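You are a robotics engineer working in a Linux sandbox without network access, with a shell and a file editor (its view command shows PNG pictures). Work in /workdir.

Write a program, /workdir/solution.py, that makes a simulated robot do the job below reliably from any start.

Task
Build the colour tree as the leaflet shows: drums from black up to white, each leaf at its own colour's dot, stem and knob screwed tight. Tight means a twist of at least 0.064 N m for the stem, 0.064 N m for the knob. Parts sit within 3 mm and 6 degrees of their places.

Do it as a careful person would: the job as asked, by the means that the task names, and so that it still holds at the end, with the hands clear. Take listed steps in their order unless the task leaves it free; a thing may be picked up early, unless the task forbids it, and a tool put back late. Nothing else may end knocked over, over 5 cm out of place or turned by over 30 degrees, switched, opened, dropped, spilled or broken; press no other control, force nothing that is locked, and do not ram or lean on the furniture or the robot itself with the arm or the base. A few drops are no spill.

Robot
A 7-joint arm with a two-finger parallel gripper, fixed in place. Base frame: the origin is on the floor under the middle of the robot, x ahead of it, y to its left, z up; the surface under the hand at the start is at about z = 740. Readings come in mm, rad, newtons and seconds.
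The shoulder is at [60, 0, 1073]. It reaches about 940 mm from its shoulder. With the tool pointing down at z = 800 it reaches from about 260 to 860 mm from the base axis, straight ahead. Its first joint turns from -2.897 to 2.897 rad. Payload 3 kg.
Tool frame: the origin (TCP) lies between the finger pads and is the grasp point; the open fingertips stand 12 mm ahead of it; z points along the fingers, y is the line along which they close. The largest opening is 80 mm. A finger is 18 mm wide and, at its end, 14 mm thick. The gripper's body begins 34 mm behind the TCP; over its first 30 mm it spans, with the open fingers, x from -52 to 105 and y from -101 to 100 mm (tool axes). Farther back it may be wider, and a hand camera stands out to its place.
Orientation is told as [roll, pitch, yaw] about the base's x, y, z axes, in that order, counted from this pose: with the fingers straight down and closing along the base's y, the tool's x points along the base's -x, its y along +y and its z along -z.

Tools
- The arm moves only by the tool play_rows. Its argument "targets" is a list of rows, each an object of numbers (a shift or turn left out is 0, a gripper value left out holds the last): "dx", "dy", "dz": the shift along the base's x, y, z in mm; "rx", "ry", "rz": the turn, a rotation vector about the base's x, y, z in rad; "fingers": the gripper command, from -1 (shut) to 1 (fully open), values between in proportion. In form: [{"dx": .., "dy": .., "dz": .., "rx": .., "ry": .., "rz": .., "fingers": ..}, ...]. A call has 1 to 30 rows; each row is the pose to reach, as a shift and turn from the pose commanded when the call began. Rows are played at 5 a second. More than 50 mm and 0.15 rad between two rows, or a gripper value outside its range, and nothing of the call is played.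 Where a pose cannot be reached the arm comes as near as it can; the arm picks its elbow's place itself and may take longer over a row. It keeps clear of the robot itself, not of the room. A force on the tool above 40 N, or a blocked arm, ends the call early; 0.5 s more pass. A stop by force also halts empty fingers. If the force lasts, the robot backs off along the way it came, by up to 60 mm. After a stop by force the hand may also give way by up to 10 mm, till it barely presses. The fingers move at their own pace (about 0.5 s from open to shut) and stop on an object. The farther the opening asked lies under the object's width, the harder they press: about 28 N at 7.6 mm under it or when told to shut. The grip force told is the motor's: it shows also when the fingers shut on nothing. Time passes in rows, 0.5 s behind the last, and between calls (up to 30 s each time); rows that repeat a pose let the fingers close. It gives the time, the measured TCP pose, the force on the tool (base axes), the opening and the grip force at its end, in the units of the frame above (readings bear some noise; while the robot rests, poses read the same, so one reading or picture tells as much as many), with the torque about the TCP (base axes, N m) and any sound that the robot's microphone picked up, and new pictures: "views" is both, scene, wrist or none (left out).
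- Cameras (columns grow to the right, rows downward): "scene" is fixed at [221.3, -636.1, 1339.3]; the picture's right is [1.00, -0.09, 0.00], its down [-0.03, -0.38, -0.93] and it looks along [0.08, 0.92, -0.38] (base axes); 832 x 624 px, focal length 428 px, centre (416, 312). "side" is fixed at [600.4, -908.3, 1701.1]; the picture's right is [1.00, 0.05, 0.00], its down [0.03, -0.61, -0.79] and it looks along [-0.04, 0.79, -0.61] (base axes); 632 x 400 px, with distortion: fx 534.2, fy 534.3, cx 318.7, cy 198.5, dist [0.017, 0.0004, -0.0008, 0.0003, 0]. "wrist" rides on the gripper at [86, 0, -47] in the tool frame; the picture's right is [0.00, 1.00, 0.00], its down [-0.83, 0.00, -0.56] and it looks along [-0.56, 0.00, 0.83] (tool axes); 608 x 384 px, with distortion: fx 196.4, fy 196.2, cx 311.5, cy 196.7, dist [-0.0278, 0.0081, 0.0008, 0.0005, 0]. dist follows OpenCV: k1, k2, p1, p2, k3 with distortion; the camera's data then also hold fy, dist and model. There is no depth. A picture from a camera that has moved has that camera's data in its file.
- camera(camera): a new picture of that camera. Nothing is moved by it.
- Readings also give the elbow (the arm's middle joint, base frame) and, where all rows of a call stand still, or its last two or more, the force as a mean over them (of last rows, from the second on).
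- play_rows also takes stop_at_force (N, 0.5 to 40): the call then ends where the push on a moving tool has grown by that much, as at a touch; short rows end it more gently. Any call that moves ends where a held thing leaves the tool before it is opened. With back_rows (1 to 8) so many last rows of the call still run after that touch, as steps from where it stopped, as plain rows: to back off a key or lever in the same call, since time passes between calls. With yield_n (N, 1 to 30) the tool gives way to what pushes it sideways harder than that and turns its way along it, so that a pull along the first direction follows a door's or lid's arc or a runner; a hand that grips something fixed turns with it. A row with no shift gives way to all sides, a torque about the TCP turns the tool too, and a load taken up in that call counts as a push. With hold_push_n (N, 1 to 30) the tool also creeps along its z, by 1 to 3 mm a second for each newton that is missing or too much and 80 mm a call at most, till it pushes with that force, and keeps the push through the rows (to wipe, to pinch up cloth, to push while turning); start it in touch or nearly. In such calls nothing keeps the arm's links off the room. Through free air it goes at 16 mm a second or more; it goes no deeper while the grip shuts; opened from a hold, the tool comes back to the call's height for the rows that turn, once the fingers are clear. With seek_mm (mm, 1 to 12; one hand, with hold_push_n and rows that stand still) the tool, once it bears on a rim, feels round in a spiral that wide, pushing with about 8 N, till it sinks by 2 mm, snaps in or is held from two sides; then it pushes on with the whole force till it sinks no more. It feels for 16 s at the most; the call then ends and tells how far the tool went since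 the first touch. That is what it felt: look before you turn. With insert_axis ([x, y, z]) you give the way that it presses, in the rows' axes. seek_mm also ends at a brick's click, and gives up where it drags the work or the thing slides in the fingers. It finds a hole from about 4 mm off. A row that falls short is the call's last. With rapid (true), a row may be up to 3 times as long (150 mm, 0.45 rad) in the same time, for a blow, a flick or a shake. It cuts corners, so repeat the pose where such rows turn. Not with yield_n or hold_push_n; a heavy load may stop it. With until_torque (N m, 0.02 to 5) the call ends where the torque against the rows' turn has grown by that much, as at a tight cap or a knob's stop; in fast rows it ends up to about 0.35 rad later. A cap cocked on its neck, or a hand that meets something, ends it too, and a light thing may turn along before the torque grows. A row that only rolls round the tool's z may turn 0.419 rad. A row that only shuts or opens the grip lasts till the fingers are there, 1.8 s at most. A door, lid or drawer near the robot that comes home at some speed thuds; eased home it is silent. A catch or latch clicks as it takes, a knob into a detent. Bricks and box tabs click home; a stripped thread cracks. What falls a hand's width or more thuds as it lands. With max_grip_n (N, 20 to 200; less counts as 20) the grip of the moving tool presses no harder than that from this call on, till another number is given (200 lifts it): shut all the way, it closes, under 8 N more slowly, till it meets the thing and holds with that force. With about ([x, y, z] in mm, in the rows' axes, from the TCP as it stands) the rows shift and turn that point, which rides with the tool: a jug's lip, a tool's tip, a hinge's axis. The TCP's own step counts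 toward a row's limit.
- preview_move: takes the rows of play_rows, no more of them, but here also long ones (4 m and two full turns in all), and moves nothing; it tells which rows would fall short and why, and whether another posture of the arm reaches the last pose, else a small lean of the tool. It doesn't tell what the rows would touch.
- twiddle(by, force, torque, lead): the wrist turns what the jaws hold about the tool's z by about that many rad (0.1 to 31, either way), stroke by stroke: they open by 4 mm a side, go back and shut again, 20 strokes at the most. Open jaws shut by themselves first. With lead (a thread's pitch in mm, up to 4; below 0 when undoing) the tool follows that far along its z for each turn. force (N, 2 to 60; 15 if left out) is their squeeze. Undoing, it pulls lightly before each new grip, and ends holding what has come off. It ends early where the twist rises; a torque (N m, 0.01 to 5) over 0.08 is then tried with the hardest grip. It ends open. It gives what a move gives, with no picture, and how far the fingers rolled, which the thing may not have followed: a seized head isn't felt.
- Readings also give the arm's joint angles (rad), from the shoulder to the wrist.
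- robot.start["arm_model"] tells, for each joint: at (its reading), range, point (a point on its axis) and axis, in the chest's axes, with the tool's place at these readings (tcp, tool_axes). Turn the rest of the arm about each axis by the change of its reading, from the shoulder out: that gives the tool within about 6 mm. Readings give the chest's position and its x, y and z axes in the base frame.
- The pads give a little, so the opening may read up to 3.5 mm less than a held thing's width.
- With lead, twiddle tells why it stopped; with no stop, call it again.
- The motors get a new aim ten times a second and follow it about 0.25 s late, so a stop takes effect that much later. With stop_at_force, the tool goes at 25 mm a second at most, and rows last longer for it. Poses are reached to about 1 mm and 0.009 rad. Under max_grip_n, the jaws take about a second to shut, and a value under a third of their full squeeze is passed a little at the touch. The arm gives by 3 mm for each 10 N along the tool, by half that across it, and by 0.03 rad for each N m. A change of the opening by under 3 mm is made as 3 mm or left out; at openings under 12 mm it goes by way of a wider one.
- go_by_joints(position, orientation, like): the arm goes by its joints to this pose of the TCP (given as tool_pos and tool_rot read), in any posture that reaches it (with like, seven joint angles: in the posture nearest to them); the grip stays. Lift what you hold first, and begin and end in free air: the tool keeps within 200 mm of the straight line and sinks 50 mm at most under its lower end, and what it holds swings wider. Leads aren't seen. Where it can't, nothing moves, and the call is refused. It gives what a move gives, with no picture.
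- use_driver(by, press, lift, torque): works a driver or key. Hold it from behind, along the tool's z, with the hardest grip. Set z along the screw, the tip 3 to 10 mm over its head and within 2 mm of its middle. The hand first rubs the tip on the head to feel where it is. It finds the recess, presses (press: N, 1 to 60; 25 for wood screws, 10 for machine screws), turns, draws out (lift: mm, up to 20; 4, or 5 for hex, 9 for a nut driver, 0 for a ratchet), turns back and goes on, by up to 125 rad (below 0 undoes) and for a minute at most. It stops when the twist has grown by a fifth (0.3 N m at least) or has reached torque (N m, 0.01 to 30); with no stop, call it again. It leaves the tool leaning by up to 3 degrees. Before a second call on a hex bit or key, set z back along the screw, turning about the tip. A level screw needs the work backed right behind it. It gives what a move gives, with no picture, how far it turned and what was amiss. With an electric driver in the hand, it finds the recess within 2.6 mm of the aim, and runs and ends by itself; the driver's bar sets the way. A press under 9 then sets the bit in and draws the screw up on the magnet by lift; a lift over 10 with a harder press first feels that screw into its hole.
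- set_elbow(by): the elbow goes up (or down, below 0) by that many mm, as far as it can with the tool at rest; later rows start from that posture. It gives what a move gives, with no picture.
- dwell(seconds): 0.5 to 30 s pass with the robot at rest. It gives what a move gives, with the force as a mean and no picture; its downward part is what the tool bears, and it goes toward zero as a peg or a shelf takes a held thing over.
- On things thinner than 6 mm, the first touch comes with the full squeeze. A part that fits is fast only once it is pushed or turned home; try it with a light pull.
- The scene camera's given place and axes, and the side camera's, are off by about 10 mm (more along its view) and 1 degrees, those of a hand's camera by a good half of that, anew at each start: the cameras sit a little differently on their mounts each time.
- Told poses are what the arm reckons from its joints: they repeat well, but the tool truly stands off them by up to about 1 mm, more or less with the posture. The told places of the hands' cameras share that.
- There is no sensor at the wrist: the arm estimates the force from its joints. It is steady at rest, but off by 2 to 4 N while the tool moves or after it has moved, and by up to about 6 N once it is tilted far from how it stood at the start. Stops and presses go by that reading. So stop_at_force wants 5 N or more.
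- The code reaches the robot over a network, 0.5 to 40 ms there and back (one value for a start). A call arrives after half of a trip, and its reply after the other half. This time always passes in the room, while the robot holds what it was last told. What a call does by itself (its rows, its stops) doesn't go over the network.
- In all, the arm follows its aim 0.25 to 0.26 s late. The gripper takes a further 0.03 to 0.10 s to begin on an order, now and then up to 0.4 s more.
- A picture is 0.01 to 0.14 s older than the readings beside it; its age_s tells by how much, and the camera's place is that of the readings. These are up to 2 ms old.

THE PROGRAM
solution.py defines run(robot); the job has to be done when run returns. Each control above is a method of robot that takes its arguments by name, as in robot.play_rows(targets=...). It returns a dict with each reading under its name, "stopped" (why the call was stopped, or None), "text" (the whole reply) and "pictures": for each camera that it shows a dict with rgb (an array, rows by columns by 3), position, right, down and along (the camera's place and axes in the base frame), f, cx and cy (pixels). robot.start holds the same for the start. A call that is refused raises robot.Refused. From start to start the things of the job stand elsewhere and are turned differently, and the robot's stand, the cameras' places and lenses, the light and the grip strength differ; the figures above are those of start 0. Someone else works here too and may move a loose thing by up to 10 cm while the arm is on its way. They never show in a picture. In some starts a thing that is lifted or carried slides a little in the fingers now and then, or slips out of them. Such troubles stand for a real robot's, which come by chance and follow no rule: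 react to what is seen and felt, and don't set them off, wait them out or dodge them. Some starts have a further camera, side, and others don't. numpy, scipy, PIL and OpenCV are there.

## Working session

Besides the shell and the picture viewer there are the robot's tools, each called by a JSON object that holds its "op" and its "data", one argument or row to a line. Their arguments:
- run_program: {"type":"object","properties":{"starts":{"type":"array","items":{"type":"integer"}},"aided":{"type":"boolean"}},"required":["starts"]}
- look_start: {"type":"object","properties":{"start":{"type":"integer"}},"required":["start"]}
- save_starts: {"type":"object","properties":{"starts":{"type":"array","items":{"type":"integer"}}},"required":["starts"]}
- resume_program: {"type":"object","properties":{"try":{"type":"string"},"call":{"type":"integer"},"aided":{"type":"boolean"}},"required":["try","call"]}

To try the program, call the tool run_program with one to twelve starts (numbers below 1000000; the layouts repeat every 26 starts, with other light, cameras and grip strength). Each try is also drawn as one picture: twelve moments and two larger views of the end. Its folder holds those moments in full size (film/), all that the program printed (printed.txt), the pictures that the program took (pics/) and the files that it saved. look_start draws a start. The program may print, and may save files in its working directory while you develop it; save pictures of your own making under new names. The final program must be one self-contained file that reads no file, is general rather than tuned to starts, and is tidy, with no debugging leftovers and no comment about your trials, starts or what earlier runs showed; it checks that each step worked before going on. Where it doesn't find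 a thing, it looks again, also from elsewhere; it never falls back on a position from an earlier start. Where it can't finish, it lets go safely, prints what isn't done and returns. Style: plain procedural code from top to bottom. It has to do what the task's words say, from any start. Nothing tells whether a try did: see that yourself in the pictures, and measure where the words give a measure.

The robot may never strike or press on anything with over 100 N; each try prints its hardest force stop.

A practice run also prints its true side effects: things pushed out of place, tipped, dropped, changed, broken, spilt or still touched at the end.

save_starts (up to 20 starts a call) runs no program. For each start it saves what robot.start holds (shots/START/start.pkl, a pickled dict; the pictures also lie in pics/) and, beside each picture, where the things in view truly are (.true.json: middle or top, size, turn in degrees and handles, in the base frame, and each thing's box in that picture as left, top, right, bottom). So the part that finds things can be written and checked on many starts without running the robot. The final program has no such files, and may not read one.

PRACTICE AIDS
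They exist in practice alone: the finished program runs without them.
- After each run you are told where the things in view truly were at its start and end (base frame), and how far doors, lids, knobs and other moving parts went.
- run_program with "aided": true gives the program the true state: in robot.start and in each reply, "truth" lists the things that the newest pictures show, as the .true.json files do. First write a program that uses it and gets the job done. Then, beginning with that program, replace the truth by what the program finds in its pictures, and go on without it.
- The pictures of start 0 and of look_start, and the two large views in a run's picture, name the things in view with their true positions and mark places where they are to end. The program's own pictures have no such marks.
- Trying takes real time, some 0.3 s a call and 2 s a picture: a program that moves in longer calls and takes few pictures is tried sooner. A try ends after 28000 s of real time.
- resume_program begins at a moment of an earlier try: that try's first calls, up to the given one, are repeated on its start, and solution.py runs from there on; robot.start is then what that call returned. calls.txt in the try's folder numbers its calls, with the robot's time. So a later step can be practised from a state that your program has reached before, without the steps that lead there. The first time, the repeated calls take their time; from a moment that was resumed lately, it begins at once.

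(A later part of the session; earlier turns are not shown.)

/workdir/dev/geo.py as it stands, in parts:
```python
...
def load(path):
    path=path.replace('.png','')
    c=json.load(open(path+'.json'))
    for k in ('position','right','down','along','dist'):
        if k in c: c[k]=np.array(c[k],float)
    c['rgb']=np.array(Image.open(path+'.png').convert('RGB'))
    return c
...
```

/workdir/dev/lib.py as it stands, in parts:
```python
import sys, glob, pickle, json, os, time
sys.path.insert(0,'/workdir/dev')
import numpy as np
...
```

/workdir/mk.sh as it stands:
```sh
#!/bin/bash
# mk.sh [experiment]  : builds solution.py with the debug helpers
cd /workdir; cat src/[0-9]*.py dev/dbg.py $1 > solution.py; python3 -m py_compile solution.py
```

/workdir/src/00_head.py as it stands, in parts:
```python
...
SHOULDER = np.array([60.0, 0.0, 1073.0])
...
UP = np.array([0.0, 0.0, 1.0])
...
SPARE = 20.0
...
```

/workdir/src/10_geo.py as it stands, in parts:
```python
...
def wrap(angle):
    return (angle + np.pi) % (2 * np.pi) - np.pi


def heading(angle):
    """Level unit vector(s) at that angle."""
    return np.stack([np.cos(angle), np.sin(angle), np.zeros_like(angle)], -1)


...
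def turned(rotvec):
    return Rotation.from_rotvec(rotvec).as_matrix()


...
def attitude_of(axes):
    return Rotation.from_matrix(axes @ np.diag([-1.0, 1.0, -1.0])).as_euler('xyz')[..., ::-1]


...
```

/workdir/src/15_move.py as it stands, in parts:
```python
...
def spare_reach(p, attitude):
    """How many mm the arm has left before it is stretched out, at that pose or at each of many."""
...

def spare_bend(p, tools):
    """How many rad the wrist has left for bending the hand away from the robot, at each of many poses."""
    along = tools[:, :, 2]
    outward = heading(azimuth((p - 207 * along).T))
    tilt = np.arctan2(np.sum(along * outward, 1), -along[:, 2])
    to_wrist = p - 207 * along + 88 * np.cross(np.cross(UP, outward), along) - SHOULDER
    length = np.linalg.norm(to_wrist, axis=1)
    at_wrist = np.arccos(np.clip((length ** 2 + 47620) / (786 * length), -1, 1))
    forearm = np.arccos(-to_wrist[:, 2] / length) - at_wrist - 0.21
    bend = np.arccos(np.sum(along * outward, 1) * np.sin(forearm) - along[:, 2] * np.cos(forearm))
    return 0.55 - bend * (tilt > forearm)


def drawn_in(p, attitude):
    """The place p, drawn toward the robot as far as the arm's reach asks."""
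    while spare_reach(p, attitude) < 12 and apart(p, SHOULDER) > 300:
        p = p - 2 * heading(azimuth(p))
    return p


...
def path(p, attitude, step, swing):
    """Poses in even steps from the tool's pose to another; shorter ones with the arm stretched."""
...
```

```bash
cd /workdir && cat src/50_leaves.py src/30_survey.py
```

```text
# ---------------------------------------------------------------- seeing the leaves
# A standing leaf is (x, y, angle): its straight edge and the way its stepped edge faces.

def hue_and_saturation(rgb):
    """Of colours as they would look in a light where the table has its usual colour."""
    balanced = (np.asarray(rgb) * np.array([150, 118, 82]) / job.table_colour / 255).astype(np.float32)
    hsv = cv2.cvtColor(balanced.reshape(1, -1, 3), cv2.COLOR_RGB2HSV).reshape(balanced.shape)
    return np.radians(hsv[..., 0]), hsv[..., 1] * np.clip(hsv[..., 2] / 0.12, 0, 1)


def likeness(name, hue, saturation):
    """How much colours look like the leaf of that name, from 0 to 1."""
    to_others = np.array([wrap(other - job.hues[name]) for key, other in job.hues.items() if key != name])
    off = wrap(hue - job.hues[name])
    gap = np.where(off > 0, to_others[to_others > 0].min(), -to_others[to_others < 0].max())
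    least = 0.15 + 0.42 * np.exp(-(wrap(hue - np.radians(30)) / np.radians(25)) ** 2)
    return np.exp(-(off / (0.5 * gap)) ** 4) * np.clip((saturation - least) / 0.15, 0, 1)


def colour_volume(views, points, names):
    """For each name, the share of the views in which each point has that leaf's colour."""
    total, count = np.zeros((len(names),) + points.shape[:-1], np.float32), 0.0
    for view in views:
        distance = np.linalg.norm(points - view.place, axis=-1)
        seen = in_sight(view, points) * np.minimum(1, (300 / distance) ** 2)
        hue, saturation = hue_and_saturation(colours_at(view, points))
        total += [likeness(name, hue, saturation) * seen for name in names]
        count = count + seen
    return total / (count + 0.2 * len(views))


def match_leaf(views, name, middle, floor=RACK_FLOOR):
    """The standing leaf near middle that best explains the views' colours: (score, leaf)."""
    step, widths = 2.0, np.array(LEAVES[name][:1] + LEAVES[name][:4]) * CELL
    depths = np.array([1, 12, 36, 60, 84])
    weights = np.array([4.0, 1.0, 1.0, 0.7, 0.4])
    grid = level_grid(at_height(middle, floor + LEAF_HEIGHT), 90, step)
    volume = colour_volume(views, grid - depths[:, None, None, None] * UP, [name])[0]
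    offsets = level_grid(np.zeros(3), 60, step)
    best = (-1.0, None)
    for angle in np.arange(120) * np.pi / 60:
        along, across = offsets @ heading(angle) + 40, offsets @ heading(angle + np.pi / 2)
        score = 0
        for layer, width, weight in zip(volume, widths, weights):
            on = np.exp(-(across / 2) ** 2) * np.clip(np.minimum(along, width - along) / 2 + 0.5, 0, 1)
            near = (np.abs(across) < 9) & (along > -14) & (along < width + 14)
            kernel = on / on.sum() - 0.7 * near / near.sum()
            score = score + weight * cv2.filter2D(layer, -1, kernel.astype(np.float32), borderType=cv2.BORDER_CONSTANT)
        peak = np.unravel_index(score.argmax(), score.shape)
        if score[peak] > best[0]:
            best = (score[peak], np.array([*(grid[peak] - 40 * heading(angle))[:2], angle]))
    return best[0] / weights.sum(), best[1]


def slots_apart(leaf, other):
    """How many slots of one rack other stands to the left of leaf, or None if they don't share one."""
    shift = at_height(other, 0) - at_height(leaf, 0)
    along, across = shift @ heading(leaf[2]), shift @ heading(leaf[2] + np.pi / 2)
    count = int(round(across / RACK_PITCH))
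    parallel = abs(wrap(other[2] - leaf[2])) < 0.14 and abs(along) < 7 + 0.07 * abs(across)
    return count if parallel and abs(across - count * RACK_PITCH) < 5 and abs(count) < 5 else None


def rack_slot(rack, number):
    """The pose of a leaf in that slot of a rack, which is given as the pose of its slot 0."""
    return np.array([*(rack[:2] + number * RACK_PITCH * heading(rack[2] + np.pi / 2)[:2]), rack[2]])


def top_edge(leaf, name, top=RACK_FLOOR + LEAF_HEIGHT):
    return at_height(leaf, top) + np.arange(4, LEAVES[name][0] * CELL - 3, 2.0)[:, None] * heading(leaf[2])


def find_leaves(views, names):
    """Where the named leaves stand. Clear ones give the racks, whose other slots are then tried."""
    grid = level_grid(at_height(job.base, RACK_FLOOR + LEAF_HEIGHT), 560, 4.0)
    volumes = colour_volume(views, grid - np.array([2, 30])[:, None, None, None] * UP, names).mean(1)
    loose = {}
    for name, volume in zip(names, volumes):
        volume = blurred(volume, 3) - 0.7 * blurred(volume, 9)
        peaks = (volume == cv2.dilate(volume, np.ones((25, 25)))) & (volume >= 0.6 * volume.max())
        likely = grid[peaks][np.argsort(-volume[peaks])[:2]]
        loose[name] = max((match_leaf(views, name, p) for p in likely), key=lambda match: match[0])
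    found, free = {}, []
    for seed in sorted(loose, key=lambda name: -loose[name][0]):
        if seed in found:
            continue
        numbers = {name: slots_apart(loose[seed][1], loose[name][1]) for name in loose if name not in found}
        numbers = {name: k for name, k in numbers.items() if k or name == seed}
        if len(numbers) < 2:
            continue

        def misfit(rack):
            errors = np.array([rack_slot(rack, k) - loose[name][1] for name, k in numbers.items()])
            return np.r_[errors[:, :2].ravel(), 50 * wrap(errors[:, 2])]

        rack = least_squares(misfit, loose[seed][1]).x
        found.update({name: rack_slot(rack, k) for name, k in numbers.items()})
        free += [rack_slot(rack, k) for k in range(max(numbers.values()) - 4, min(numbers.values()) + 5)
                 if k not in numbers.values()]
    for name in [name for name in names if name not in found]:
        options = free + [loose[name][1]]
        scores = [colour_volume(views, top_edge(leaf, name) - UP, [name]).mean() for leaf in options]
        scores[-1] *= 0.4 if free else 1
        trace('leaf', name, np.array(scores))
        if max(scores) > 0.04:
            found[name] = options[int(np.argmax(scores))]
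    return found


# A leaf's full pose is (corner, axes): the outer lower corner of its foot, and as columns the
# ways toward its stepped edge, through its thickness and toward its top.

def leaf_pose(leaf, floor, tilt=0.0):
    """The full pose of a leaf that stands on floor, leaning outward by tilt."""
    along, across = heading(leaf[2]), heading(leaf[2] + np.pi / 2)
    return at_height(leaf, floor) + FOOT_LENGTH * along, turned(across * tilt) @ np.array([along, across, UP]).T


def standing(pose):
    """The (x, y, angle) of a leaf that stands at that full pose."""
    return np.array([*placed(pose, [-FOOT_LENGTH, 0, 0])[:2], np.arctan2(pose[1][1, 0], pose[1][0, 0])])


def leaf_boxes(name):
    """The rows and the foot of a leaf as (left, bottom, right, top), counted from its corner."""
    rows = [(-FOOT_LENGTH, LEAF_HEIGHT - ROW * (k + 1), cells * CELL - FOOT_LENGTH, LEAF_HEIGHT - ROW * k)
            for k, cells in enumerate(LEAVES[name])]
    return np.array(rows + [(-FOOT_LENGTH, 0, 0, LEAF_HEIGHT - 5 * ROW)])


def bearing(eye, points):
    """The angle from straight down toward the straight edge, at which eye sees points of a leaf."""
    return np.arctan2(eye[0] - points[..., 0], eye[2] - points[..., -1])


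def pierce(name, eye, bearings):
    """The points at which sight lines in a leaf's plane enter it and leave it."""
    ways = -np.stack([np.sin(bearings), np.zeros_like(bearings), np.cos(bearings)], -1)
    t = (leaf_boxes(name).reshape(-1, 2, 2) - eye[::2]) / (ways[:, None, None, ::2] + 1e-9)
    enter, leave = t.min(2).max(2), t.max(2).min(2)
    hit = enter <= leave
    enter, leave = np.where(hit, enter, 400).min(1), np.where(hit, leave, 0).max(1)
    return [eye * [1, 0, 1] + ways * depth[:, None] for depth in (enter, leave)]


def leaf_corners(name, eye):
    """The corners of a leaf that eye sees, by rising bearing."""
    boxes = leaf_boxes(name)
    corners = np.unique(np.concatenate([boxes[:1, [0, 3]], boxes[:, [2, 1]], boxes[:, [2, 3]]]), axis=0)
    corners = corners[np.argsort(bearing(eye, corners))]
    met = [pierce(name, eye, bearing(eye, corners) + off)[0][:, ::2] for off in (-0.002, 0.002)]
    return corners[np.min([np.linalg.norm(m - corners, axis=1) for m in met], 0) < 4]


def fit_leaf_sideways(view, name, pose, reach):
    """Corrects a standing leaf's pose across its plane, from the sides of the strip that it makes edge-on."""
    corner, axes = pose
    eye = (camera_pose(view)[0] - corner) @ axes
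    ends = bearing(eye, leaf_corners(name, eye)[[0, -1]])
    near, far = pierce(name, eye, np.linspace(ends[0] + 0.015, ends[1] - 0.03, 70))
    used = (np.linalg.norm(near - eye, axis=1) < 300) & (near[:, 2] > 25)
    near, far = near[used], far[used]
    nearer = np.linalg.norm(near - eye, axis=1) / np.linalg.norm(far - eye, axis=1)
    ticks = np.arange(-2 * reach - 6, 2 * reach + 6, 0.2)
    edges = edge_strength(view, corner + near @ axes.T, np.tile(axes[:, 1], (len(near), 1)), ticks)
    offsets, turns = np.meshgrid(np.arange(-reach, reach, 0.15), np.arange(-reach, reach, 0.15))
    middle = offsets[..., None] + turns[..., None] * (near[:, 0] + 34) / 51
    rows = np.broadcast_to(np.arange(len(near)), middle.shape)
    score = 0
    for side in (-1, 1):
        edge = middle + side * LEAF_HALF
        edge = side * np.maximum(side * edge, side * (eye[1] + (edge - eye[1]) * nearer))
        score = score + map_coordinates(edges, [rows, (edge - ticks[0]) / 0.2], order=1).mean(2) / 2
    peak = np.unravel_index(score.argmax(), score.shape)
    offset, turn = offsets[peak], turns[peak]
    return (corner + axes[:, 1] * (offset + turn * 34 / 51), axes @ turned([0, 0, turn / 51])), score[peak]


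def fit_leaf_lengthwise(view, name, pose, reach):
    """Corrects a standing leaf's pose along its plane, from its corners and from the rack's sides."""
    corner, axes = pose
    eye = (camera_pose(view)[0] - corner) @ axes
    corners = leaf_corners(name, eye)
    ends = bearing(eye, corners[[0, -1]])
    bearings = np.arange(ends[0] - 0.2, ends[1] + 0.2, 0.001)
    near = pierce(name, eye, np.clip(bearings, ends[0] + 0.002, ends[1] - 0.002))[0]
    depth = np.minimum(np.linalg.norm((near - eye)[:, ::2], axis=1), 250)
    points = eye * [1, 0, 1] - depth[:, None] * np.stack([np.sin(bearings), 0 * bearings, np.cos(bearings)], -1)
    points = corner + points @ axes.T
    line, left, right = (np.mean([colours_at(view, points + y * axes[:, 1]) for y in offsets], 0)
                         for offsets in ((-0.9, 0, 0.9), (-6, -5), (5, 6)))
    slope = np.linalg.norm(gaussian_filter1d(line, 3, axis=0, order=1), axis=1) * 5
    edges = slope / (slope + 0.1 * np.linalg.norm(gaussian_filter1d(line, 8, axis=0), axis=1) + 3)
    edges *= project(view, points)[:, 1] < view.rgb.shape[0] - 40
    strip = np.minimum(np.linalg.norm(line - left, axis=1), np.linalg.norm(line - right, axis=1))
    strip = strip / (strip + 0.1 * np.linalg.norm(line, axis=1) + 1e-3)
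    clues = [0.5 * edges] * len(corners)
    for end, inward in ((0, 1), (-1, -1)):
        inside = inward * (bearings - ends[end])
        own = np.median(line[(inside > 0.04) & (inside < 0.12)], 0)
        alike = np.exp(-np.sum((tint(line) - tint(own)) ** 2, axis=1) / 0.13 ** 2)
        alike = gaussian_filter1d(alike * np.minimum(1, 2.2 * line.sum(1) / (own.sum() + 1)) + strip, 8)
        clues[end] = edges * (0.3 + 2 * np.clip(np.roll(alike, -16 * inward) - np.roll(alike, 16 * inward), 0, 1))
    shifts = np.arange(-reach, reach, 0.2)
    rims = np.array([(x, y, RACK_TOP - RACK_FLOOR) for x in (-FOOT_LENGTH - 8.5, 8) for y in (-22, -15, 15, 22)])
    rack = edge_strength(view, corner + rims @ axes.T, np.tile(axes[:, 0], (8, 1)), shifts).mean(0)
    score = 3 * gaussian_filter1d(rack, 5)
    for point, clue in zip(corners, clues):
        score += (point[1] > 25) * np.interp(bearing(eye, point + np.outer(shifts, [1, 0])), bearings, clue)
    return corner + axes[:, 0] * shifts[score.argmax()], axes


def fit_leaf(view, name, pose):
    """A standing leaf's pose from an edge-on view, and how clearly its sides show."""
    pose, _ = fit_leaf_sideways(view, name, pose, 7.0)
    return fit_leaf_sideways(view, name, fit_leaf_lengthwise(view, name, pose, 9.0), 2.0)


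def colour_name(view, name, pose, names):
    """Which of the named leaves the top edge of a leaf at that pose looks most like."""
    spots = [(x - FOOT_LENGTH, 0, LEAF_HEIGHT) for x in np.arange(6, LEAVES[name][0] * CELL - 4, 2.0)]
    hue, saturation = hue_and_saturation(np.median(colours_at(view, pose[0] + spots @ pose[1].T), 0))
    return min(names, key=lambda key: abs(wrap(job.hues[key] - hue))) if saturation > 0.2 else None


# ---------------------------------------------------------------- getting to know the table

def learn_colours(views):
    """Takes the table's colour from round the base, and each leaf's hue from its dot."""
    ring = at_height(job.base, TABLE) + 135 * heading(np.arange(90) * np.pi / 45)
    job.table_colour = np.median(np.concatenate([colours_at(v, ring)[in_sight(v, ring)] for v in views]), 0)
    dots = np.median([colours_at(view, dot_places(job.base)) for view in views], 0)
    job.hues = dict(zip(DOTS, hue_and_saturation(dots)[0]))


def find_base():
    """Looks round till the base is seen, then calibrates the camera on it."""
    here = azimuth(job.tcp)
    for angle in (0.45, here, -0.2, 1.1, -0.85, 1.7, -1.5):
        view = look_round(angle, 500)
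        score, base = search_base(view, SHOULDER + 560 * heading(angle), 480)
        if score < 2:
            continue
        middle, toward = at_height(base, DOT_Z), azimuth(base)
        views = [look_at(middle, distance, (toward + yaw, pitch, 0), clear=TABLE + 220)
                 for distance, yaw, pitch in ((290, -1.5, 0.35), (280, -0.5, -0.05), (270, 0.4, 0.3),
                                              (380, 1.3, 0.15), (260, 2.6, 0.45))]
        base = calibrate(views + [view], base)
        if base is not None:
            job.base = base
            learn_colours(views)
            return views + [view]
    raise Stuck('the base was not found')


def survey():
    """Pictures of the whole table from an inner and an outer arc."""
    toward = azimuth(job.base)
    stations = ((0, 440), (0.5, 440), (0.95, 520), (0.62, 690), (0.3, 690), (-0.3, 690), (-0.62, 690),
                (-0.9, 560), (-0.5, 440))
    return [look_round(toward + turn, radius, 0.12) for turn, radius in stations]
```

```bash
cd /workdir && cat src/40_round.py src/20_base.py
```

```text
# ---------------------------------------------------------------- round parts

def outline(view, foot, rings, ways):
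    """Points of the outline of an upright round part, for level directions ways."""
    eye = camera_pose(view)[0]
    radius, height = np.array(rings, float).T
    scale = 1 / np.maximum(eye[2] - foot[2] - height, 1)
    ring = ((((foot - eye) @ ways.T)[:, None] + radius) * scale).argmax(1)
    return foot + ways * radius[ring, None] + UP * height[ring, None]


def edge_strength(view, points, ways, ticks):
    """How sharply the colour changes at each tick along a line through each point, from 0 to 1."""
    lines = colours_at(view, points[:, None] + ticks[:, None] * ways[:, None])
    pixel = np.linalg.norm(points.mean(0) - view.place) / view.focal[0] / (ticks[1] - ticks[0])
    slope = np.linalg.norm(gaussian_filter1d(lines, 0.5 * pixel, axis=1, order=1), axis=2) * pixel
    return slope / (slope + 0.3 * job.table_colour.mean())


def best_shift(strength, ticks, ways, reach):
    """The level shift that lays an outline on the strongest edges, and their mean strength."""
    shift, rows = np.zeros(3), np.arange(len(ways))
    for half, step in ((reach, 0.8), (0.8, 0.1)):
        shifts = level_grid(shift, half, step).reshape(-1, 3)
        columns = (shifts @ ways.T - ticks[0]) / (ticks[1] - ticks[0])
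        score = map_coordinates(strength, [np.broadcast_to(rows, columns.shape), columns], order=1).mean(1)
        shift = shifts[score.argmax()]
    return shift, score.max()


def fit_round(views, foot, kind, reach):
    """Where a round part of that kind stands near foot, and how well its outline stands out."""
    ring = heading(np.arange(40) * np.pi / 20)
    ticks = np.arange(-1.5 * reach - 6, 1.5 * reach + 6, 0.25)
    circles = [foot + radius * ring + height * UP for radius, height in CIRCLES[kind] if radius > reach]
    strength, ways, rim = [], [], []
    for view in views:
        for k, points in enumerate([outline(view, foot, SHAPES[kind], ring)] + circles):
            seen = in_sight(view, points)
            if seen.sum() >= 16:
                strength.append(edge_strength(view, points[seen], ring[seen], ticks))
                ways.append(ring[seen])
                rim += [k == 0] * seen.sum()
    if not any(rim):
        return foot, 0.0
    strength, ways = np.concatenate(strength), np.concatenate(ways)
    shift = best_shift(strength, ticks, ways, reach)[0]
    rows, columns = np.arange(len(ways)), (ways @ shift - ticks[0]) / 0.25
    on, outside = (map_coordinates(strength, [rows, columns + out], order=1) for out in (0, 20))
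    return foot + shift, max((on - outside)[rim].mean(), (on - outside).mean())


def unlike_table(view):
    """For each pixel, from 0 to 1, how little it looks like the bare table."""
    ratio = np.log((blurred(view.rgb, 0.7) + 4) / (job.table_colour + 4))
    light = ratio.mean(2)
    hue = np.linalg.norm(ratio - light[..., None], axis=2)
    return np.clip(np.maximum(hue / 0.3, (-light - 0.5) / 0.6), 0, 1).astype(np.float32)


def covered(views, grid):
    """How surely something lies on the table at each point, going by the steepest views of it."""
    total, weights = 1e-6, 1e-6
    for view in views:
        ray = view.place - grid
        steepness = (ray[..., 2] / np.linalg.norm(ray, axis=-1)) ** 8 * in_sight(view, grid)
        unlike = sample(unlike_table(view), project(view, grid))
        weight = steepness * (1.15 - unlike)
        total, weights = total + weight * unlike, weights + weight
    return (total / weights).astype(np.float32)


def blobs(views, middle, half):
    """Places where something small stands on the table."""
    grid = level_grid(at_height(middle, TABLE + 14), half, 2.0)
    taken = covered(views, grid)
    stands_out = np.zeros_like(taken)
    for radius in (11, 17, 30):
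        around = [shifted(1 - taken, *way[:2] * (radius + 14) / 2) for way in heading(np.arange(16) * np.pi / 8)]
        clear = np.sort(around, 0)[3:9].mean(0)
        stands_out = np.maximum(stands_out, blurred(taken, radius / 4) + clear - 1)
    stands_out = blurred(stands_out, 2)
    peaks = (stands_out == cv2.dilate(stands_out, np.ones((15, 15)))) & (stands_out > 0.2)
    order = np.argsort(-stands_out[peaks])[:24]
    return [(at_height(p, TABLE), strength) for p, strength in zip(grid[peaks][order], stands_out[peaks][order])]


def shade(views, foot, inner, outer, height):
    """The colour of a level ring of a part, as a share of the table's colour beside it."""
    ways = heading(np.arange(24) * np.pi / 12)
    ring = np.concatenate([foot + UP * height + ways * radius for radius in (inner, outer)])
    beside = np.concatenate([foot + ways * radius for radius in (52, 66)])
    shares = []
    for view in views:
        steep = (view.place[2] - foot[2]) > 0.9 * apart(view.place, foot)
        if steep and in_sight(view, ring).all():
            around = colours_at(view, beside)
            bare = np.argsort(np.linalg.norm(tint(around) - tint(job.table_colour), axis=1))[:24]
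            shares.append(np.median(colours_at(view, ring), 0) / (np.percentile(around[bare], 65, axis=0) + 1))
    return np.median(shares, 0) if shares else np.zeros(3)


def colour_fits(kind, share):
    """Whether that shade suits the kind: the crown is of brass, the others are grey or black."""
    blueness = share[2] / (share[0] + 1e-3)
    return {'crown': 0 < blueness < 1.05, 'knob': blueness > 1.2 and share[1] < 0.6,
            'drum': blueness > 1.25, 'holder': blueness > 1.25 and share[1] > 0.6}[kind]


def find_round_parts(views, names):
    """Where the named round parts stand. Drums are told apart by their order from dark to light."""
    candidates = []
    for spot, strength in blobs(views, job.base, 700):
        near = [view for view in views if apart(view.place, spot) < 480]
        for kind, rings in SHAPES.items():
            foot, score = fit_round(near, fit_round(near, spot, kind, 10.0)[0], kind, 2.0)
            radius, height = max(rings)
            share = shade(near, foot, 0.55 * radius, 0.8 * radius, height)
            if score > 0.1 and colour_fits(kind, share) and apart(foot, job.base) > BASE_RADIUS + radius - 3:
                candidates.append((score * (0.5 + strength), kind, foot, share[1]))
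    found, taken = {kind: [] for kind in SHAPES}, []
    for score, kind, foot, light in sorted(candidates, key=lambda candidate: -candidate[0]):
        if score > 0.15 and all(apart(foot, other) > 28 for other in taken):
            trace('candidate', kind, score, foot, light)
            found[kind].append((light, foot))
            taken.append(foot)
    parts = {}
    for kind in SHAPES:
        wanted = [name for name in names if KINDS[name] == kind]
        if len(found[kind]) >= len(wanted):
            by_light = sorted(found[kind][:len(wanted)], key=lambda part: part[0])
            parts.update({name: foot for name, (_, foot) in zip(wanted, by_light)})
    return parts


def find_leaflet(views):
    """Points on the leaflet, which is the large thing behind the base and slants back from its foot."""
    middle = at_height(job.base, TABLE)
    grid = level_grid(middle, 500, 4.0)
    others = cKDTree([job.base[:2], *(grip_point(slot)[:2] for slot in job.slots.values())])
    solid = (blurred(covered(views, grid), 2) > 0.7) & ((grid - middle) @ heading(azimuth(middle)) > 0)
    solid &= (others.query(grid[..., :2])[0] > 55) & (np.linalg.norm(grid - middle, axis=2) > 125)
    solid = solid.astype(np.uint8)
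    for operation, size in ((cv2.MORPH_CLOSE, 5), (cv2.MORPH_OPEN, 7), (cv2.MORPH_CLOSE, 15)):
        solid = cv2.morphologyEx(solid, operation, cv2.getStructuringElement(cv2.MORPH_ELLIPSE, (size, size)))
    _, labels, sizes, _ = cv2.connectedComponentsWithStats(solid)
    solid *= sizes[labels, cv2.CC_STAT_AREA] > 2000
    height = 3 * 4 * cv2.distanceTransform(solid, cv2.DIST_L2, 5)[::2, ::2]
    return (grid[::2, ::2] + height[..., None] * UP)[(height > 0) & (height < 290)]


def fit_stem_end(view, end):
    """Where the lower end of the held stem is, near end, from the half of its outline that shows."""
    back = np.arctan2(view.tool[1, 0], view.tool[0, 0])
    rim, sides = np.radians(np.arange(-90, 91, 15)), np.radians([-90, 90] * 4)
    ways = heading(back + np.r_[rim, sides, rim[4:9]])
    rings = [(5.5, 12)] * len(rim) + [(5.5, 17 + 5 * (k // 2)) for k in range(8)] + [(3, 0)] * 5
    radius, height = np.array(rings).T
    ticks = np.arange(-22, 22, 0.25)
    strength = edge_strength(view, end + ways * radius[:, None] + UP * height[:, None], ways, ticks)
    shift, score = best_shift(strength, ticks, ways, 10.0)
    return end + shift, score


# ---------------------------------------------------------------- the base and the camera's mount

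def dot_places(base):
    """Middles of the ten dots of a base at (x, y, angle of the first dot)."""
    return at_height(base, DOT_Z) + DOT_RING * heading(base[2] + DOT_ANGLES)


def search_base(view, middle, half, last=None):
    """The best match for a ring of ten dots with a dark slot leading to each: (score, base).

    The dots' colours tell how it is turned; in doubt, it has turned little from the angle last.
    """
    step = 2.0
    grid = level_grid(at_height(middle, DOT_Z), half, step)
    seen = cv2.erode(in_sight(view, grid).astype(np.uint8), np.ones((5, 5)))
    image = np.log(colours_at(view, grid) + 12)
    dots = np.minimum(np.linalg.norm(blurred(image, 1.2) - blurred(image, 3.5), axis=2), 0.25) * seen
    grey = image.mean(2)
    slots = np.clip(blurred(grey, 3) - blurred(grey, 0.7), -0.15, 0.15) * seen
    slots = blurred(slots, 0.7)
    best = (-np.inf, None)
    for angle in np.arange(18) * np.pi / 90:
        score = np.zeros_like(dots)
        for way in angle + DOT_ANGLES:
            on, off = heading(way)[:2] / step, heading(way + np.pi / 10)[:2] / step
            score += shifted(dots, *on * DOT_RING) - shifted(dots, *off * 85)
            for radius in (45, 62, 79):
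                score += 0.5 * (shifted(slots, *on * radius) - shifted(slots, *off * radius))
        peak = np.unravel_index(score.argmax(), score.shape)
        if score[peak] > best[0]:
            best = (score[peak], np.array([*grid[peak][:2], angle]))
    score, base = best
    found, usual = tint(colours_at(view, dot_places(base))), tint(list(DOTS.values()))
    match = np.array([np.maximum(np.sum(np.roll(found, -k, 0) * usual, 1), 0.9).sum() for k in range(10)])
    if last is not None:
        match += 0.12 * (np.abs(wrap(base[2] + DOT_ANGLES - last)) < np.pi / 10)
    base[2] += DOT_ANGLES[np.argmax(match)]
    return score * (max(match) > 9.45), base


def locate_dot(view, guess):
    """The middle of the dot near guess, or None if no whole dot is seen there."""
    step = 0.4
    offsets = level_grid(np.zeros(3), 9.2, step)
    radius = np.linalg.norm(offsets, axis=2)
    middle = np.array(guess, float)
    for turn in range(6):
        if not in_sight(view, middle + offsets[::23, ::23] * 0.7).all():
            return None
        image = colours_at(view, middle + offsets)
        inner = np.median(image[radius < 3], 0)
        outer = np.median(image[(radius > 6.5) & (radius < 8)], 0)
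        contrast = np.linalg.norm(inner - outer) + 1e-3
        weight = np.clip((0.65 - np.linalg.norm(image - inner, axis=2) / contrast) / 0.3, 0, 1)
        weight = weight * (radius < (9 if turn < 2 else 6.8)) + 1e-9
        middle = middle + np.tensordot(weight, offsets) / weight.sum()
    size = np.sqrt(weight.sum() / np.pi) * step
    return middle if contrast > 18 and abs(size - DOT_RADIUS) < 0.8 else None


def dots_in(view, base):
    """Numbers and places of the dots that a view shows near where they are expected."""
    found = [(k, locate_dot(view, p)) for k, p in enumerate(dot_places(base))]
    found = [(k, p) for k, p in found if p is not None]
    return np.array([k for k, _ in found], int), np.array([p for _, p in found]).reshape(-1, 3)


def calibrate(views, base):
    """Finds how the camera sits on its mount, and the base, from the dots in several views."""
    sightings = []
    for view in views:
        score, rough = search_base(view, base, 135)
        if score > 1.2:
            numbers, places = dots_in(view, rough)
            sightings.append((view, numbers, project(view, places)))
    if sum(len(numbers) >= 5 for _, numbers, _ in sightings) < 4:
        return None

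    def misfit(x):
        errors = [(project(view, dot_places(x[:3])[numbers], x[3:]) - uv).ravel() for view, numbers, uv in sightings]
        return np.concatenate(errors + [x[3:] * [0.02, 0.02, 0.02, 10, 10, 10, 0.4]])

    fit = least_squares(misfit, np.r_[base, np.zeros(7)], loss='soft_l1', f_scale=0.3, x_scale='jac')
    spread = np.median(np.abs(fit.fun))
    trace('calibration', fit.x, spread, [len(n) for _, n, _ in sightings])
    if spread > 0.4:
        return None
    job.mount = fit.x[3:]
    return fit.x[:3]


def update_base(view):
    """Corrects the base's pose from the dots in a view; tells whether enough of them agreed."""
    numbers, places = dots_in(view, job.base)
    if len(numbers) < 3:
        return False
    fit = least_squares(lambda base: (dot_places(base)[numbers] - places)[:, :2].ravel(), job.base,
                        loss='cauchy', f_scale=0.25, x_scale=[1, 1, 0.01])
    agreeing = np.linalg.norm(fit.fun.reshape(-1, 2), axis=1) < 0.9
    trace('base', fit.x, fit.x - job.base, len(numbers), agreeing.sum(), np.abs(fit.fun).mean())
    if agreeing.sum() < 3:
        return False
    job.base = fit.x
    return True
```

```bash
cd /workdir && cat rs.py lr.sh; cat dev/x31.py dev/x34.py dev/x32.py; for s in 2 3 4 5; do echo == $s; grep -c short runs/031_start$s/log.txt; done
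```

```text
#!/usr/bin/env python3
# rs.py NNN : summary of the recoveries in a batch
import sys,glob,re
for r in sorted(glob.glob('/workdir/runs/%s_*'%sys.argv[1])):
    print(r[14:], [l.strip() for l in open(r+'/printed.txt') if not l.strip().endswith(' ok')][-6:]); out=[]; name=None; last=None
    def flush():
        if out: print('  ',name+':',' '.join(out))
    for l in open(r+'/log.txt'):
        w=l.split()
        if l.startswith('====='): flush(); out=[]; name=' '.join(w[1:-1]); last=None
        elif l.startswith('true '):
            m=re.search(r'\[([^\]]*)\] \[[^\]]*\] tilt (\S+)',l); last=([float(x) for x in m[1].split(',')],float(m[2]))
        elif l.startswith('DROP'): out.append('DROP')
        elif l.startswith('loose'):
            m=re.search(r'\[([^\]]*)\] tilt (\S+) yaw \S+ (\S+)',l); c=[float(x) for x in m[1].split()]
            e=sum((a-b)**2 for a,b in zip(c,last[0]))**.5 if last else -1
            out.append('|z%.0f t%.0f e%.0f/%.0f q%.1f'%(last[0][2],last[1],e,float(m[2])-last[1],float(m[3])) if last else '|?')
        elif l.startswith('grip '): out.append('none' if 'None' in l else 'g%.0f'%float(w[1]))
        elif l.startswith('reached'):
            d=[float(x) for x in re.search(r'\[([^\]]*)\]',l)[1].split()]
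            if sum(x*x for x in d)>16: out.append('BLOCKED%.0f'%sum(x*x for x in d)**.5)
        elif l.startswith('gripped'): out.append('%.0f/%.0f'%(float(w[1]),float(w[2])))
        elif l.startswith('lay'): out.append('lay%.0f'%float(w[1]))
        elif l.startswith('lean'): out.append('lean%.0f'%float(w[1]))
        elif l.startswith('short') and out[-1:]!=['short']: out.append('short')
        elif 'left the tool' in l: out.append('LOST')
        elif 'passed its limit' in l: out.append('40N')
        elif l.startswith('seat') and out: out.append('seat%.0f'%float(re.search(r' (-?[\d.]+) \[',l)[1]))
    flush()
#!/bin/bash
# lr.sh RUN [PART] : recovery log
awk -v p="===== $2" 'index($0,"=====")==1{on=(index($0,p)==1)} on' runs/$1/log.txt | grep -v "^play\|^view\|^candidate\|^stock\|^attitude\|^elbow\|^base\|^fit\|^probe" | awk '/^true/{s=$0; sub(/\] \[[^\]]*\] tilt/,"] tilt",s); if(s!=l)print s; l=s; next}{print}' | sed 's/np.float64//g; s/array//g; s/  */ /g' | cut -c1-170
# drop every leaf once
_lift=lift_leaf; _dropped=set(); _rng=np.random.default_rng(SEED)
def lift_leaf(width=4.0):
    if job.now in _dropped: return _lift(width)
    _dropped.add(job.now)
    move(job.aim[0]+28*UP,step=8)
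    h=_rng.uniform(10,130); off=_rng.normal(size=3)*[3,3,0]; a=job.attitude+_rng.normal(size=3)*[0.03,0.04,0.03]
    move(drawn_in(job.tcp+h*UP+off,a),a,step=20)
    trace('DROP',job.now,job.tcp)
    set_fingers(20); move(drawn_in(at_height(job.tcp,1030),a)); set_fingers(0)
    return False
_let=let_go
def let_go(o):
    _let(o)
    if job.now in _dropped and job.now not in job.done and o==80: snapshot()
def leaves_from_here(names):
    for name in names:
        try: install(name); print(name,'ok')
        except Stuck as e:
            print(name,'FAILED',e); job.done.append(name); set_fingers(60); move(drawn_in(at_height(job.tcp,HIGH),job.attitude))
def run(robot):
    global _rng
    job.robot, job.mount = robot, np.zeros(7)
    job.parts, job.slots, job.home, job.done = {}, {}, {}, []
    note(robot.start)
    _rng=np.random.default_rng(int(abs(job.tcp[0])*10))
    take_stock(find_base())
    for name in ['stem',*DRUMS]: install(name)
    leaves_from_here(list(LEAVES))
def run(robot):
    resume(robot); job.leaflet=np.zeros((0,3)); take_stock()
    leaves_from_here(list(LEAVES)[:2])
== 2
87
== 3
29
== 4
54
== 5
279
```

```bash
cd /workdir && for s in 4 5; do echo == $s; grep -n -B2 -A1 "^short" runs/031_start$s/log.txt | cut -c1-330 | head -14; done
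```

```text
== 4
417-elbow [-0.206 -0.45   1.691  2.063 -0.405  1.201  1.913] [-0.372 -0.138  1.953  1.988 -0.679  1.408  2.056] [ 167.9  520.8 1113.2] [-0.267 -0.833  0.004] 582.2
418-play [ 167.6  521.1 1003.9] [-0.267 -0.831  0.003] err [  0.609   0.313 112.566] F [-0.4, 1.6, -1.3] 49.6  t 583.4 q3 2.011
419:short ['joint angles: [-0.48, -0.38, 2.011, 2.115, -0.518, 1.122, 2.084]', "out of reach, approached as far as the arm can: row 3 (row 3: the arm would meet the robot's body; short by 24.0 mm and 0.0 rad)"]
420-play [ 167.7  521.1 1002.7] [-0.267 -0.832  0.003] err [  0.709   0.313 111.366] F [1.4, 0.5, -0.7] 49.6  t 584.1 q3 2.012
421:short ['joint angles: [-0.48, -0.386, 2.012, 2.117, -0.517, 1.121, 2.084]', "out of reach, approached as far as the arm can: row 1 (row 1: the arm would meet the robot's body; short by 18.0 mm and 0.0 rad)"]
422-play [ 167.4  520.9 1001.7] [-0.267 -0.832  0.002] err [  0.409   0.113 110.366] F [0.0, -1.3, 0.2] 49.6  t 584.8 q3 1.991
423:short ['joint angles: [-0.463, -0.401, 1.991, 2.119, -0.497, 1.11, 2.072]', "out of reach, approached as far as the arm can: row 1 (row 1: the arm would meet the robot's body; short by 10.0 mm and 0.0 rad)"]
424-play [ 167.4  521.  1001.7] [-0.267 -0.832  0.003] err [  0.409   0.213 110.366] F [0.1, -1.3, 0.2] 49.6  t 585.5 q3 1.991
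425:short ['joint angles: [-0.463, -0.401, 1.991, 2.119, -0.497, 1.11, 2.072]', "out of reach, approached as far as the arm can: row 1 (row 1: the arm would meet the robot's body; short by 5.0 mm and 0.0 rad)"]
426-play [ 167.7  521.1 1019.6] [-0.265 -0.831  0.002] err [ 0.   0.2 -0.9] F [-0.5, -0.1, 1.1] 79.6  t 587.5 q3 1.906
--
526-elbow [-0.096 -0.424  1.6    2.117 -0.424  1.203  1.927] [-0.014 -0.272  1.555  2.063 -0.557  1.325  1.981] [ 164.   504.8 1109.6] [-0.26  -0.834 -0.002] 718.8
527-play [163.4 504.1 998.6] [-0.26  -0.832 -0.002] err [  0.447  -0.107 107.082] F [-0.4, -4.2, -1.6] 49.8  t 719.9 q3 1.874
528:short ['joint angles: [-0.335, -0.414, 1.874, 2.183, -0.473, 1.084, 2.063]', "out of reach, approached as far as the arm can: row 3 (row 3: the arm would meet the robot's body; short by 19.0 mm and 0.0 rad)"]
== 5
600-play [ 737.3  170.2 1074.9] [ 1.864  0.225 -0.009] err [-0.2  0.4 -0.1] F [0.5, -1.1, -2.2] 67.3  t 843.6 q3 0.218
601-play [ 306.8  388.5 1074.8] [-1.281 -0.342  0.   ] err [ 4.381 -2.524 -0.2  ] F [1.0, 0.2, -1.2] 67.3  t 849.2 q3 1.274
602:short ['joint angles: [-0.326, -0.524, 1.274, 2.169, 0.218, 1.344, 2.066]', "out of reach, approached as far as the arm can: row 25 (row 25: the arm would meet the robot's body; short by 5.0 mm and 0.035 rad)"]
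603-play [ 306.5  388.3 1075.3] [-1.29  -0.344  0.002] err [ 4.081 -2.724  0.3  ] F [1.1, -0.5, -0.9] 67.3  t 850.0 q3 1.276
604-play [ 308.5  387.9 1013. ] [-1.281 -0.342  0.002] err [  6.081  -3.124 173.041] F [0.5, 0.0, -1.5] 67.3  t 850.9 q3 1.426
605:short ['joint angles: [-0.431, -0.524, 1.426, 2.258, 0.258, 1.197, 2.075]', "out of reach, approached as far as the arm can: row 2 (row 2: the arm would meet the robot's body; short by 16.0 mm and 0.0 rad)"]
606-play [308.  388.5 997.7] [-1.281 -0.344  0.002] err [  5.581  -2.524 157.741] F [-0.1, 0.8, -0.4] 67.3  t 851.6 q3 1.473
607:short ['joint angles: [-0.466, -0.518, 1.473, 2.274, 0.265, 1.161, 2.082]', "out of reach, approached as far as the arm can: row 1 (row 1: the arm would meet the robot's body; short by 7.0 mm and 0.0 rad)"]
608-play [301.7 390.4 839.7] [-1.316 -0.347  0.002] err [-0.719 -0.624 -0.259] F [-0.2, 0.2, -1.3] 67.3  t 855.6 q3 1.916
--
611-play [301.8 389.8 828.8] [-1.311 -0.337 -0.009] err [ 0.1 -0.5  0.3] F [0.9, -0.1, -1.2] 80.0  t 861.9 q3 1.948
612-play [301.5 389.7 923.4] [-1.311 -0.335 -0.007] err [ -0.3  -0.1 -31.6] F [0.6, -0.2, -0.8] 80.0  t 863.1 q3 1.717
613:short ['joint angles: [-0.651, -0.586, 1.717, 2.327, 0.405, 1.025, 2.068]', "out of reach, approached as far as the arm can: row 3 (row 3: the arm would meet the robot's body; short by 32.0 mm and 0.0 rad)"]
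614-play [301.4 389.3 931.9] [-1.311 -0.333 -0.007] err [ -0.4  -0.5 -23.1] F [0.6, -0.4, -1.2] 80.0  t 863.8 q3 1.684
```

```bash
cd /workdir && grep -n "^short" runs/031_start5/log.txt | sed 's/.*\(^[0-9]*\):short//' | awk 'NR%25==0' | cut -c1-260; echo; grep -n "^short" runs/031_start2/log.txt | awk 'NR%14==0' | cut -c1-260; python3 - <<'E'
import pickle
d=pickle.load(open('/workdir/shots/0/start.pkl','rb'))
import numpy as np
m=d['arm_model']
print(type(m), m if isinstance(m,str) else {k:(v if k!='joints' else None) for k,v in m.items()} if isinstance(m,dict) else m)
E
```

```text
 ['joint angles: [-0.595, -0.576, 1.644, 2.316, 0.38, 1.068, 2.07]', "out of reach, approached as far as the arm can: row 1 (row 1: the arm would meet the robot's body; short by 22.0 mm and 0.0 rad)"]
 ['joint angles: [-0.595, -0.576, 1.644, 2.316, 0.38, 1.068, 2.07]', "out of reach, approached as far as the arm can: row 1 (row 1: the arm would meet the robot's body; short by 11.0 mm and 0.0 rad)"]
 ['joint angles: [-0.595, -0.576, 1.644, 2.316, 0.38, 1.068, 2.07]', "out of reach, approached as far as the arm can: row 1 (row 1: the arm would meet the robot's body; short by 5.0 mm and 0.0 rad)"]
 ['joint angles: [-0.595, -0.576, 1.644, 2.316, 0.38, 1.068, 2.07]', "out of reach, approached as far as the arm can: row 1 (row 1: the arm would meet the robot's body; short by 11.0 mm and 0.0 rad)"]
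 ['joint angles: [-0.595, -0.576, 1.644, 2.316, 0.38, 1.068, 2.07]', "out of reach, approached as far as the arm can: row 1 (row 1: the arm would meet the robot's body; short by 22.0 mm and 0.0 rad)"]
 ['joint angles: [-0.595, -0.576, 1.644, 2.316, 0.38, 1.068, 2.07]', "out of reach, approached as far as the arm can: row 1 (row 1: the arm would meet the robot's body; short by 11.0 mm and 0.0 rad)"]
 ['joint angles: [-0.595, -0.576, 1.644, 2.316, 0.38, 1.068, 2.07]', "out of reach, approached as far as the arm can: row 1 (row 1: the arm would meet the robot's body; short by 5.0 mm and 0.0 rad)"]
 ['joint angles: [-0.595, -0.576, 1.644, 2.316, 0.38, 1.068, 2.07]', "out of reach, approached as far as the arm can: row 1 (row 1: the arm would meet the robot's body; short by 44.0 mm and 0.0 rad)"]
 ['joint angles: [-0.595, -0.576, 1.644, 2.316, 0.38, 1.068, 2.07]', "out of reach, approached as far as the arm can: row 1 (row 1: the arm would meet the robot's body; short by 5.0 mm and 0.0 rad)"]
 ['joint angles: [-0.595, -0.576, 1.644, 2.316, 0.38, 1.068, 2.07]', "out of reach, approached as far as the arm can: row 1 (row 1: the arm would meet the robot's body; short by 11.0 mm and 0.0 rad)"]
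 ['joint angles: [-0.595, -0.576, 1.644, 2.316, 0.38, 1.068, 2.07]', "out of reach, approached as far as the arm can: row 1 (row 1: the arm would meet the robot's body; short by 5.0 mm and 0.0 rad)"]

656:short ['joint angles: [0.157, -0.958, 0.852, 3.033, 0.719, 1.058, -1.183]', "out of reach, approached as far as the arm can: row 1 (row 1: the arm would meet the robot's body; short by 10.0 mm and 0.0 rad)"]
2027:short ['joint angles: [2.864, -0.052, -1.344, 2.414, -0.068, 0.735, -3.662]', 'out of reach, approached as far as the arm can: row 1 (row 1: joint 1, 7 at its end (1 is at the shoulder); short by 4.0 mm and 0.0 rad)']
2718:short ['joint angles: [0.403, 0.977, -0.021, 0.499, 0.0, 1.803, 1.292]', 'out of reach, approached as far as the arm can: row 2 (row 2: the arm is stretched; short by 5.0 mm and 0.0 rad)']
2808:short ['joint angles: [0.412, 0.958, -0.037, 0.562, 0.0, 1.78, 1.218]', 'out of reach, approached as far as the arm can: row 6 (row 6: the arm is stretched; short by 3.0 mm and 0.035 rad)']
2901:short ['joint angles: [0.412, 1.04, -0.04, 0.407, -0.016, 1.874, 1.138]', 'out of reach, approached as far as the arm can: row 6 (row 6: the arm is stretched; short by 3.0 mm and 0.052 rad)']
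2998:short ['joint angles: [0.311, 1.0, 0.017, 0.466, -0.033, 1.803, -0.106]', 'out of reach, approached as far as the arm can: row 2 (row 2: the arm is stretched; short by 9.0 mm and 0.0 rad)']
<class 'dict'> {'at': [0.54803, -0.33126, 0.03037, 2.45201, 0.01169, 1.02032, 0.57072], 'range': [[-2.86234, 2.86234], [-1.72788, 1.72788], [-2.86234, 2.86234], [0.10472, 3.03687], [-2.86234, 2.86234], [-0.57596, 3.12414], [-3.64774, 2.07694]], 'point': [[60.0, 0.0, 0.0], [60.0, 0.0, 0.0], [-27.7, -53.5, 298.8], [37.5, -10.8, 325.6], [348.8, 190.2, 195.2], [348.8, 190.2, 195.2], [422.9, 237.7, 88.3]], 'axis': [[0.0, 0.0, 1.0], [-0.521, 0.8535, 0.0], [-0.2776, -0.1695, 0.9456], [-0.5453, 0.8382, -0.0099], [0.7174, 0.4606, -0.5227], [-0.5402, 0.8415, 0.0001], [0.0003, 0.0003, -1.0]], 'slides': [False, False, False, False, False, False, False], 'tcp': [422.9, 237.8, -11.7], 'tool_axes': [[-1.0, 0.0, -0.0003], [0.0, 1.0, 0.0003], [0.0003, 0.0003, -1.0]]}
```

```bash
cd /workdir && cp -r src dev/src_bak4 && cat dev/ed.py && python3 - <<'E'
import sys
sys.path.insert(0,'/workdir/dev'); from ed import *
import re
s=open('/workdir/src/15_move.py').read()
a=s.index('def spare_bend'); b=s.index('def drawn_in')
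s=s[:a]+'''def wrist_angles(p, tools):
    """About how far the last two joints are turned at each of many poses, with the elbow up."""
    along = tools[:, :, 2]
    wrist = flange = p - 207 * along - SHOULDER
    for _ in range(3):
        outward, length = heading(np.arctan2(wrist[:, 1], wrist[:, 0])), np.linalg.norm(wrist, axis=1)
        at_wrist = np.arccos(np.clip((length ** 2 + 47620) / (786 * length), -1, 1))
        slope = (np.arccos(-wrist[:, 2] / length) - at_wrist - 0.21)[:, None]
        forearm, level = np.sin(slope) * outward - np.cos(slope) * UP, np.cross(UP, outward)
        hinge = np.cross(forearm, along)
        inward = np.sum(hinge * level, 1)
        hinge += np.maximum(0.15 - inward, 0)[:, None] * level
        wrist = flange + 88 * np.cross(hinge, along) / np.linalg.norm(hinge, axis=1, keepdims=True)
    roll = np.arctan2(np.sum(hinge * tools[:, :, 0], 1), np.sum(hinge * tools[:, :, 1], 1))
    return np.sign(inward) * np.arccos(np.sum(forearm * along, 1)), wrap(np.pi / 4 - roll) - np.pi / 4


def spare_room(p, tools):
    """How far the arm is from its limits at each of many poses; 1 rad of the wrist counts as 100 mm."""
    bend, roll = wrist_angles(p, tools)
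    return np.min([spare_reach(p, attitude_of(tools)) - SPARE, 100 * (bend + 0.55),
                   100 * (2.8 - np.abs(roll + np.pi / 4))], 0)


'''+s[b:]
open('/workdir/src/15_move.py','w').write(s)
E
./mk.sh "" && cd dev && cat > k1.py <<'E'
import sys,pickle,numpy as np
sys.path.insert(0,'/workdir'); import solution as S
m=pickle.load(open('/workdir/shots/0/start.pkl','rb'))['arm_model']
def fk(q):
    p=np.array(m['tcp']); R=np.array(m['tool_axes']).T
    for k in range(6,-1,-1):
        T=S.turned(np.array(m['axis'][k])*(q[k]-m['at'][k])); c=np.array(m['point'][k])
        p=c+T@(p-c); R=T@R
    return p+[0,0,1073],R
rng=np.random.default_rng(0); Q=[];P=[];T=[]
while len(Q)<2000:
    q=rng.uniform([-.5,-.5,0,.5,-1.5,-.5,-3.6],[1.5,1.1,0,2.8,1.5,2.6,2.07]); p,R=fk(q)
    if 740<p[2]<1100 and R[2,2]<-.5 and 330<np.hypot(p[0]-60,p[1]): Q.append(q);P.append(p);T.append(R)
Q,P,T=map(np.array,(Q,P,T)); b,r=S.wrist_angles(P,T)
for lo,hi in((-.5,0),(0,.3),(.3,.7),(.7,3)):
    k=(Q[:,5]>lo)&(Q[:,5]<hi); print(lo,k.sum(),np.percentile(abs(b-Q[:,5])[k],[50,90,99]).round(2),np.percentile(abs(S.wrap(r-Q[:,6]))[k],[50,90,99]).round(2))
E
python3 k1.py
```

```text
def sub(f,a,b,cnt=1):
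    f='/workdir/'+f; s=open(f).read(); assert a in s,(f,a); open(f,'w').write(s.replace(a,b) if cnt==0 else s.replace(a,b,cnt))
def redef(f,name,text):
    """replace top-level function name by text ('' deletes)"""
    import re
    f='/workdir/'+f; s=open(f).read(); m=re.search(r'^def %s\(.*?(?=^\S|\Z)'%name,s,re.S|re.M); assert m,(f,name)
    open(f,'w').write(s[:m.start()]+(text.strip('\n')+'\n\n\n' if text else '')+s[m.end():])
-0.5 384 [0.01 0.09 0.16] [1.55 2.83 3.08]
0 272 [0.   0.3  0.54] [1.64 2.81 3.1 ]
0.3 400 [0.   0.01 0.61] [1.53 2.91 3.08]
0.7 944 [0.   0.   0.01] [1.63 2.84 3.12]
```

```bash
cd /workdir && sed -i 's|wrap(np.pi / 4 - roll) - np.pi / 4|wrap(roll + np.pi / 4) - np.pi / 4|' src/15_move.py && ./mk.sh "" && cd dev && python3 k1.py; cat lib.py | head -50; cat x33.py; cat /workdir/mk.sh
```

```text
-0.5 384 [0.01 0.09 0.16] [1.01 1.85 2.23]
0 272 [0.   0.3  0.54] [0.08 0.46 0.72]
0.3 400 [0.   0.01 0.61] [0.01 0.06 0.25]
0.7 944 [0.   0.   0.01] [0.   0.01 0.03]
import sys, glob, pickle, json, os, time
sys.path.insert(0,'/workdir/dev')
import numpy as np
from PIL import Image
from geo import sheet, truth
np.set_printoptions(suppress=True,precision=3,linewidth=200)
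def trace(*a): print(*[np.round(x,3) if isinstance(x,(np.ndarray,float,np.floating)) else x for x in a])
for _f in sorted(glob.glob('/workdir/src/[0-9]*.py')): exec(compile(open(_f).read(),_f,'exec'))
job.mount=np.zeros(7)
def save(im,path='/workdir/v/a.png',g=1.0,k=1):
    im=np.clip(np.asarray(im,float),0,255); im=(255*(im/255)**g).astype(np.uint8)
    if k!=1: im=cv2.resize(im,None,fx=k,fy=k,interpolation=cv2.INTER_CUBIC)
    Image.fromarray(im).save(path)
def loadv(f):
    d=pickle.load(open(f,'rb')); d['rgb']=d['rgb'].astype(np.float32); return SimpleNamespace(**d)
def loadrun(r):
    vs=[loadv(f) for f in sorted(glob.glob(f'/workdir/runs/{r}/view*.pkl'))]
    m=[v for v in vs if v.base is not None]
    if m: job.mount=np.r_[m[0].mount,0][:7]; job.base=m[0].base
    return vs
def show(vs,out='/workdir/v/a.png',cols=3,scale=1): sheet([(v.rgb if hasattr(v,'rgb') else v).clip(0,255).astype(np.uint8) for v in vs],out,cols,scale)
def table_colour(vs):
    ring=at_height(job.base,TABLE)+135*heading(np.arange(90)*np.pi/45)
    job.table_colour=np.median(np.concatenate([colours_at(v,ring)[in_sight(v,ring)] for v in vs[1:6]]),0)
def truth_of(vs):
    T={}
    for v in vs:
        for t in v.truth or []: T[t['name'].replace(' colour leaf','')]=t
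    return T
R10=sorted(r for r in os.listdir('/workdir/runs') if r[:3]=='010')
def setup(r):
    vs=loadrun(r); table_colour(vs)
    dots=np.median([colours_at(v,dot_places(job.base)) for v in vs[:5]],0)
    job.hues=dict(zip(DOTS,hue_and_saturation(dots)[0])); return vs
def true_leaf(t):
    a=np.radians(t['yaw']); return np.array([*(np.array(t['centre'])-heading(a)*t['size'][0]/2)[:2],a])
def overlay(v,name,pose,box=(100,384,230,390),k=3):
    im=cv2.resize((255*(v.rgb/255)**0.7).astype(np.uint8),None,fx=k,fy=k,interpolation=cv2.INTER_CUBIC)
    eye=(camera_pose(v)[0]-pose[0])@pose[1]
    for x,z in leaf_corners(name,eye):
        for y in (-1,1):
            a,b=((project(v,pose[0]+np.array([[x,2*y,z],[x,4*y,z]])@pose[1].T)+0.5)*k-0.5)
            cv2.line(im,tuple((a*16).astype(int)),tuple((b*16).astype(int)),(255,255,255),1,cv2.LINE_AA,4)
    return im[box[0]*k:box[1]*k,box[2]*k:box[3]*k]
_let=let_go
def let_go(o):
    if o==80 and job.opening>30:
        say('before')
        set_fingers(job.opening+8); say('opened'); note(job.robot.dwell(seconds=2),job.aim); say('2s')
    _let(o)
def run(robot):
    global LEAN
    resume(robot); job.leaflet=np.zeros((0,3)); take_stock(); job.now=name='light blue'
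    print('holder',job.parts['stem'])
    pick_leaf(name)
    for LEAN in (0.06,0.03,0.015):
        lay_leaf_down(name,4)
        take_stock(but=name)
        try: recover_leaf(name); print('recovered',LEAN)
        except Stuck as e: print(e); break
#!/bin/bash
# mk.sh [experiment]  : builds solution.py with the debug helpers
cd /workdir; cat src/[0-9]*.py dev/dbg.py $1 > solution.py; python3 -m py_compile solution.py
```

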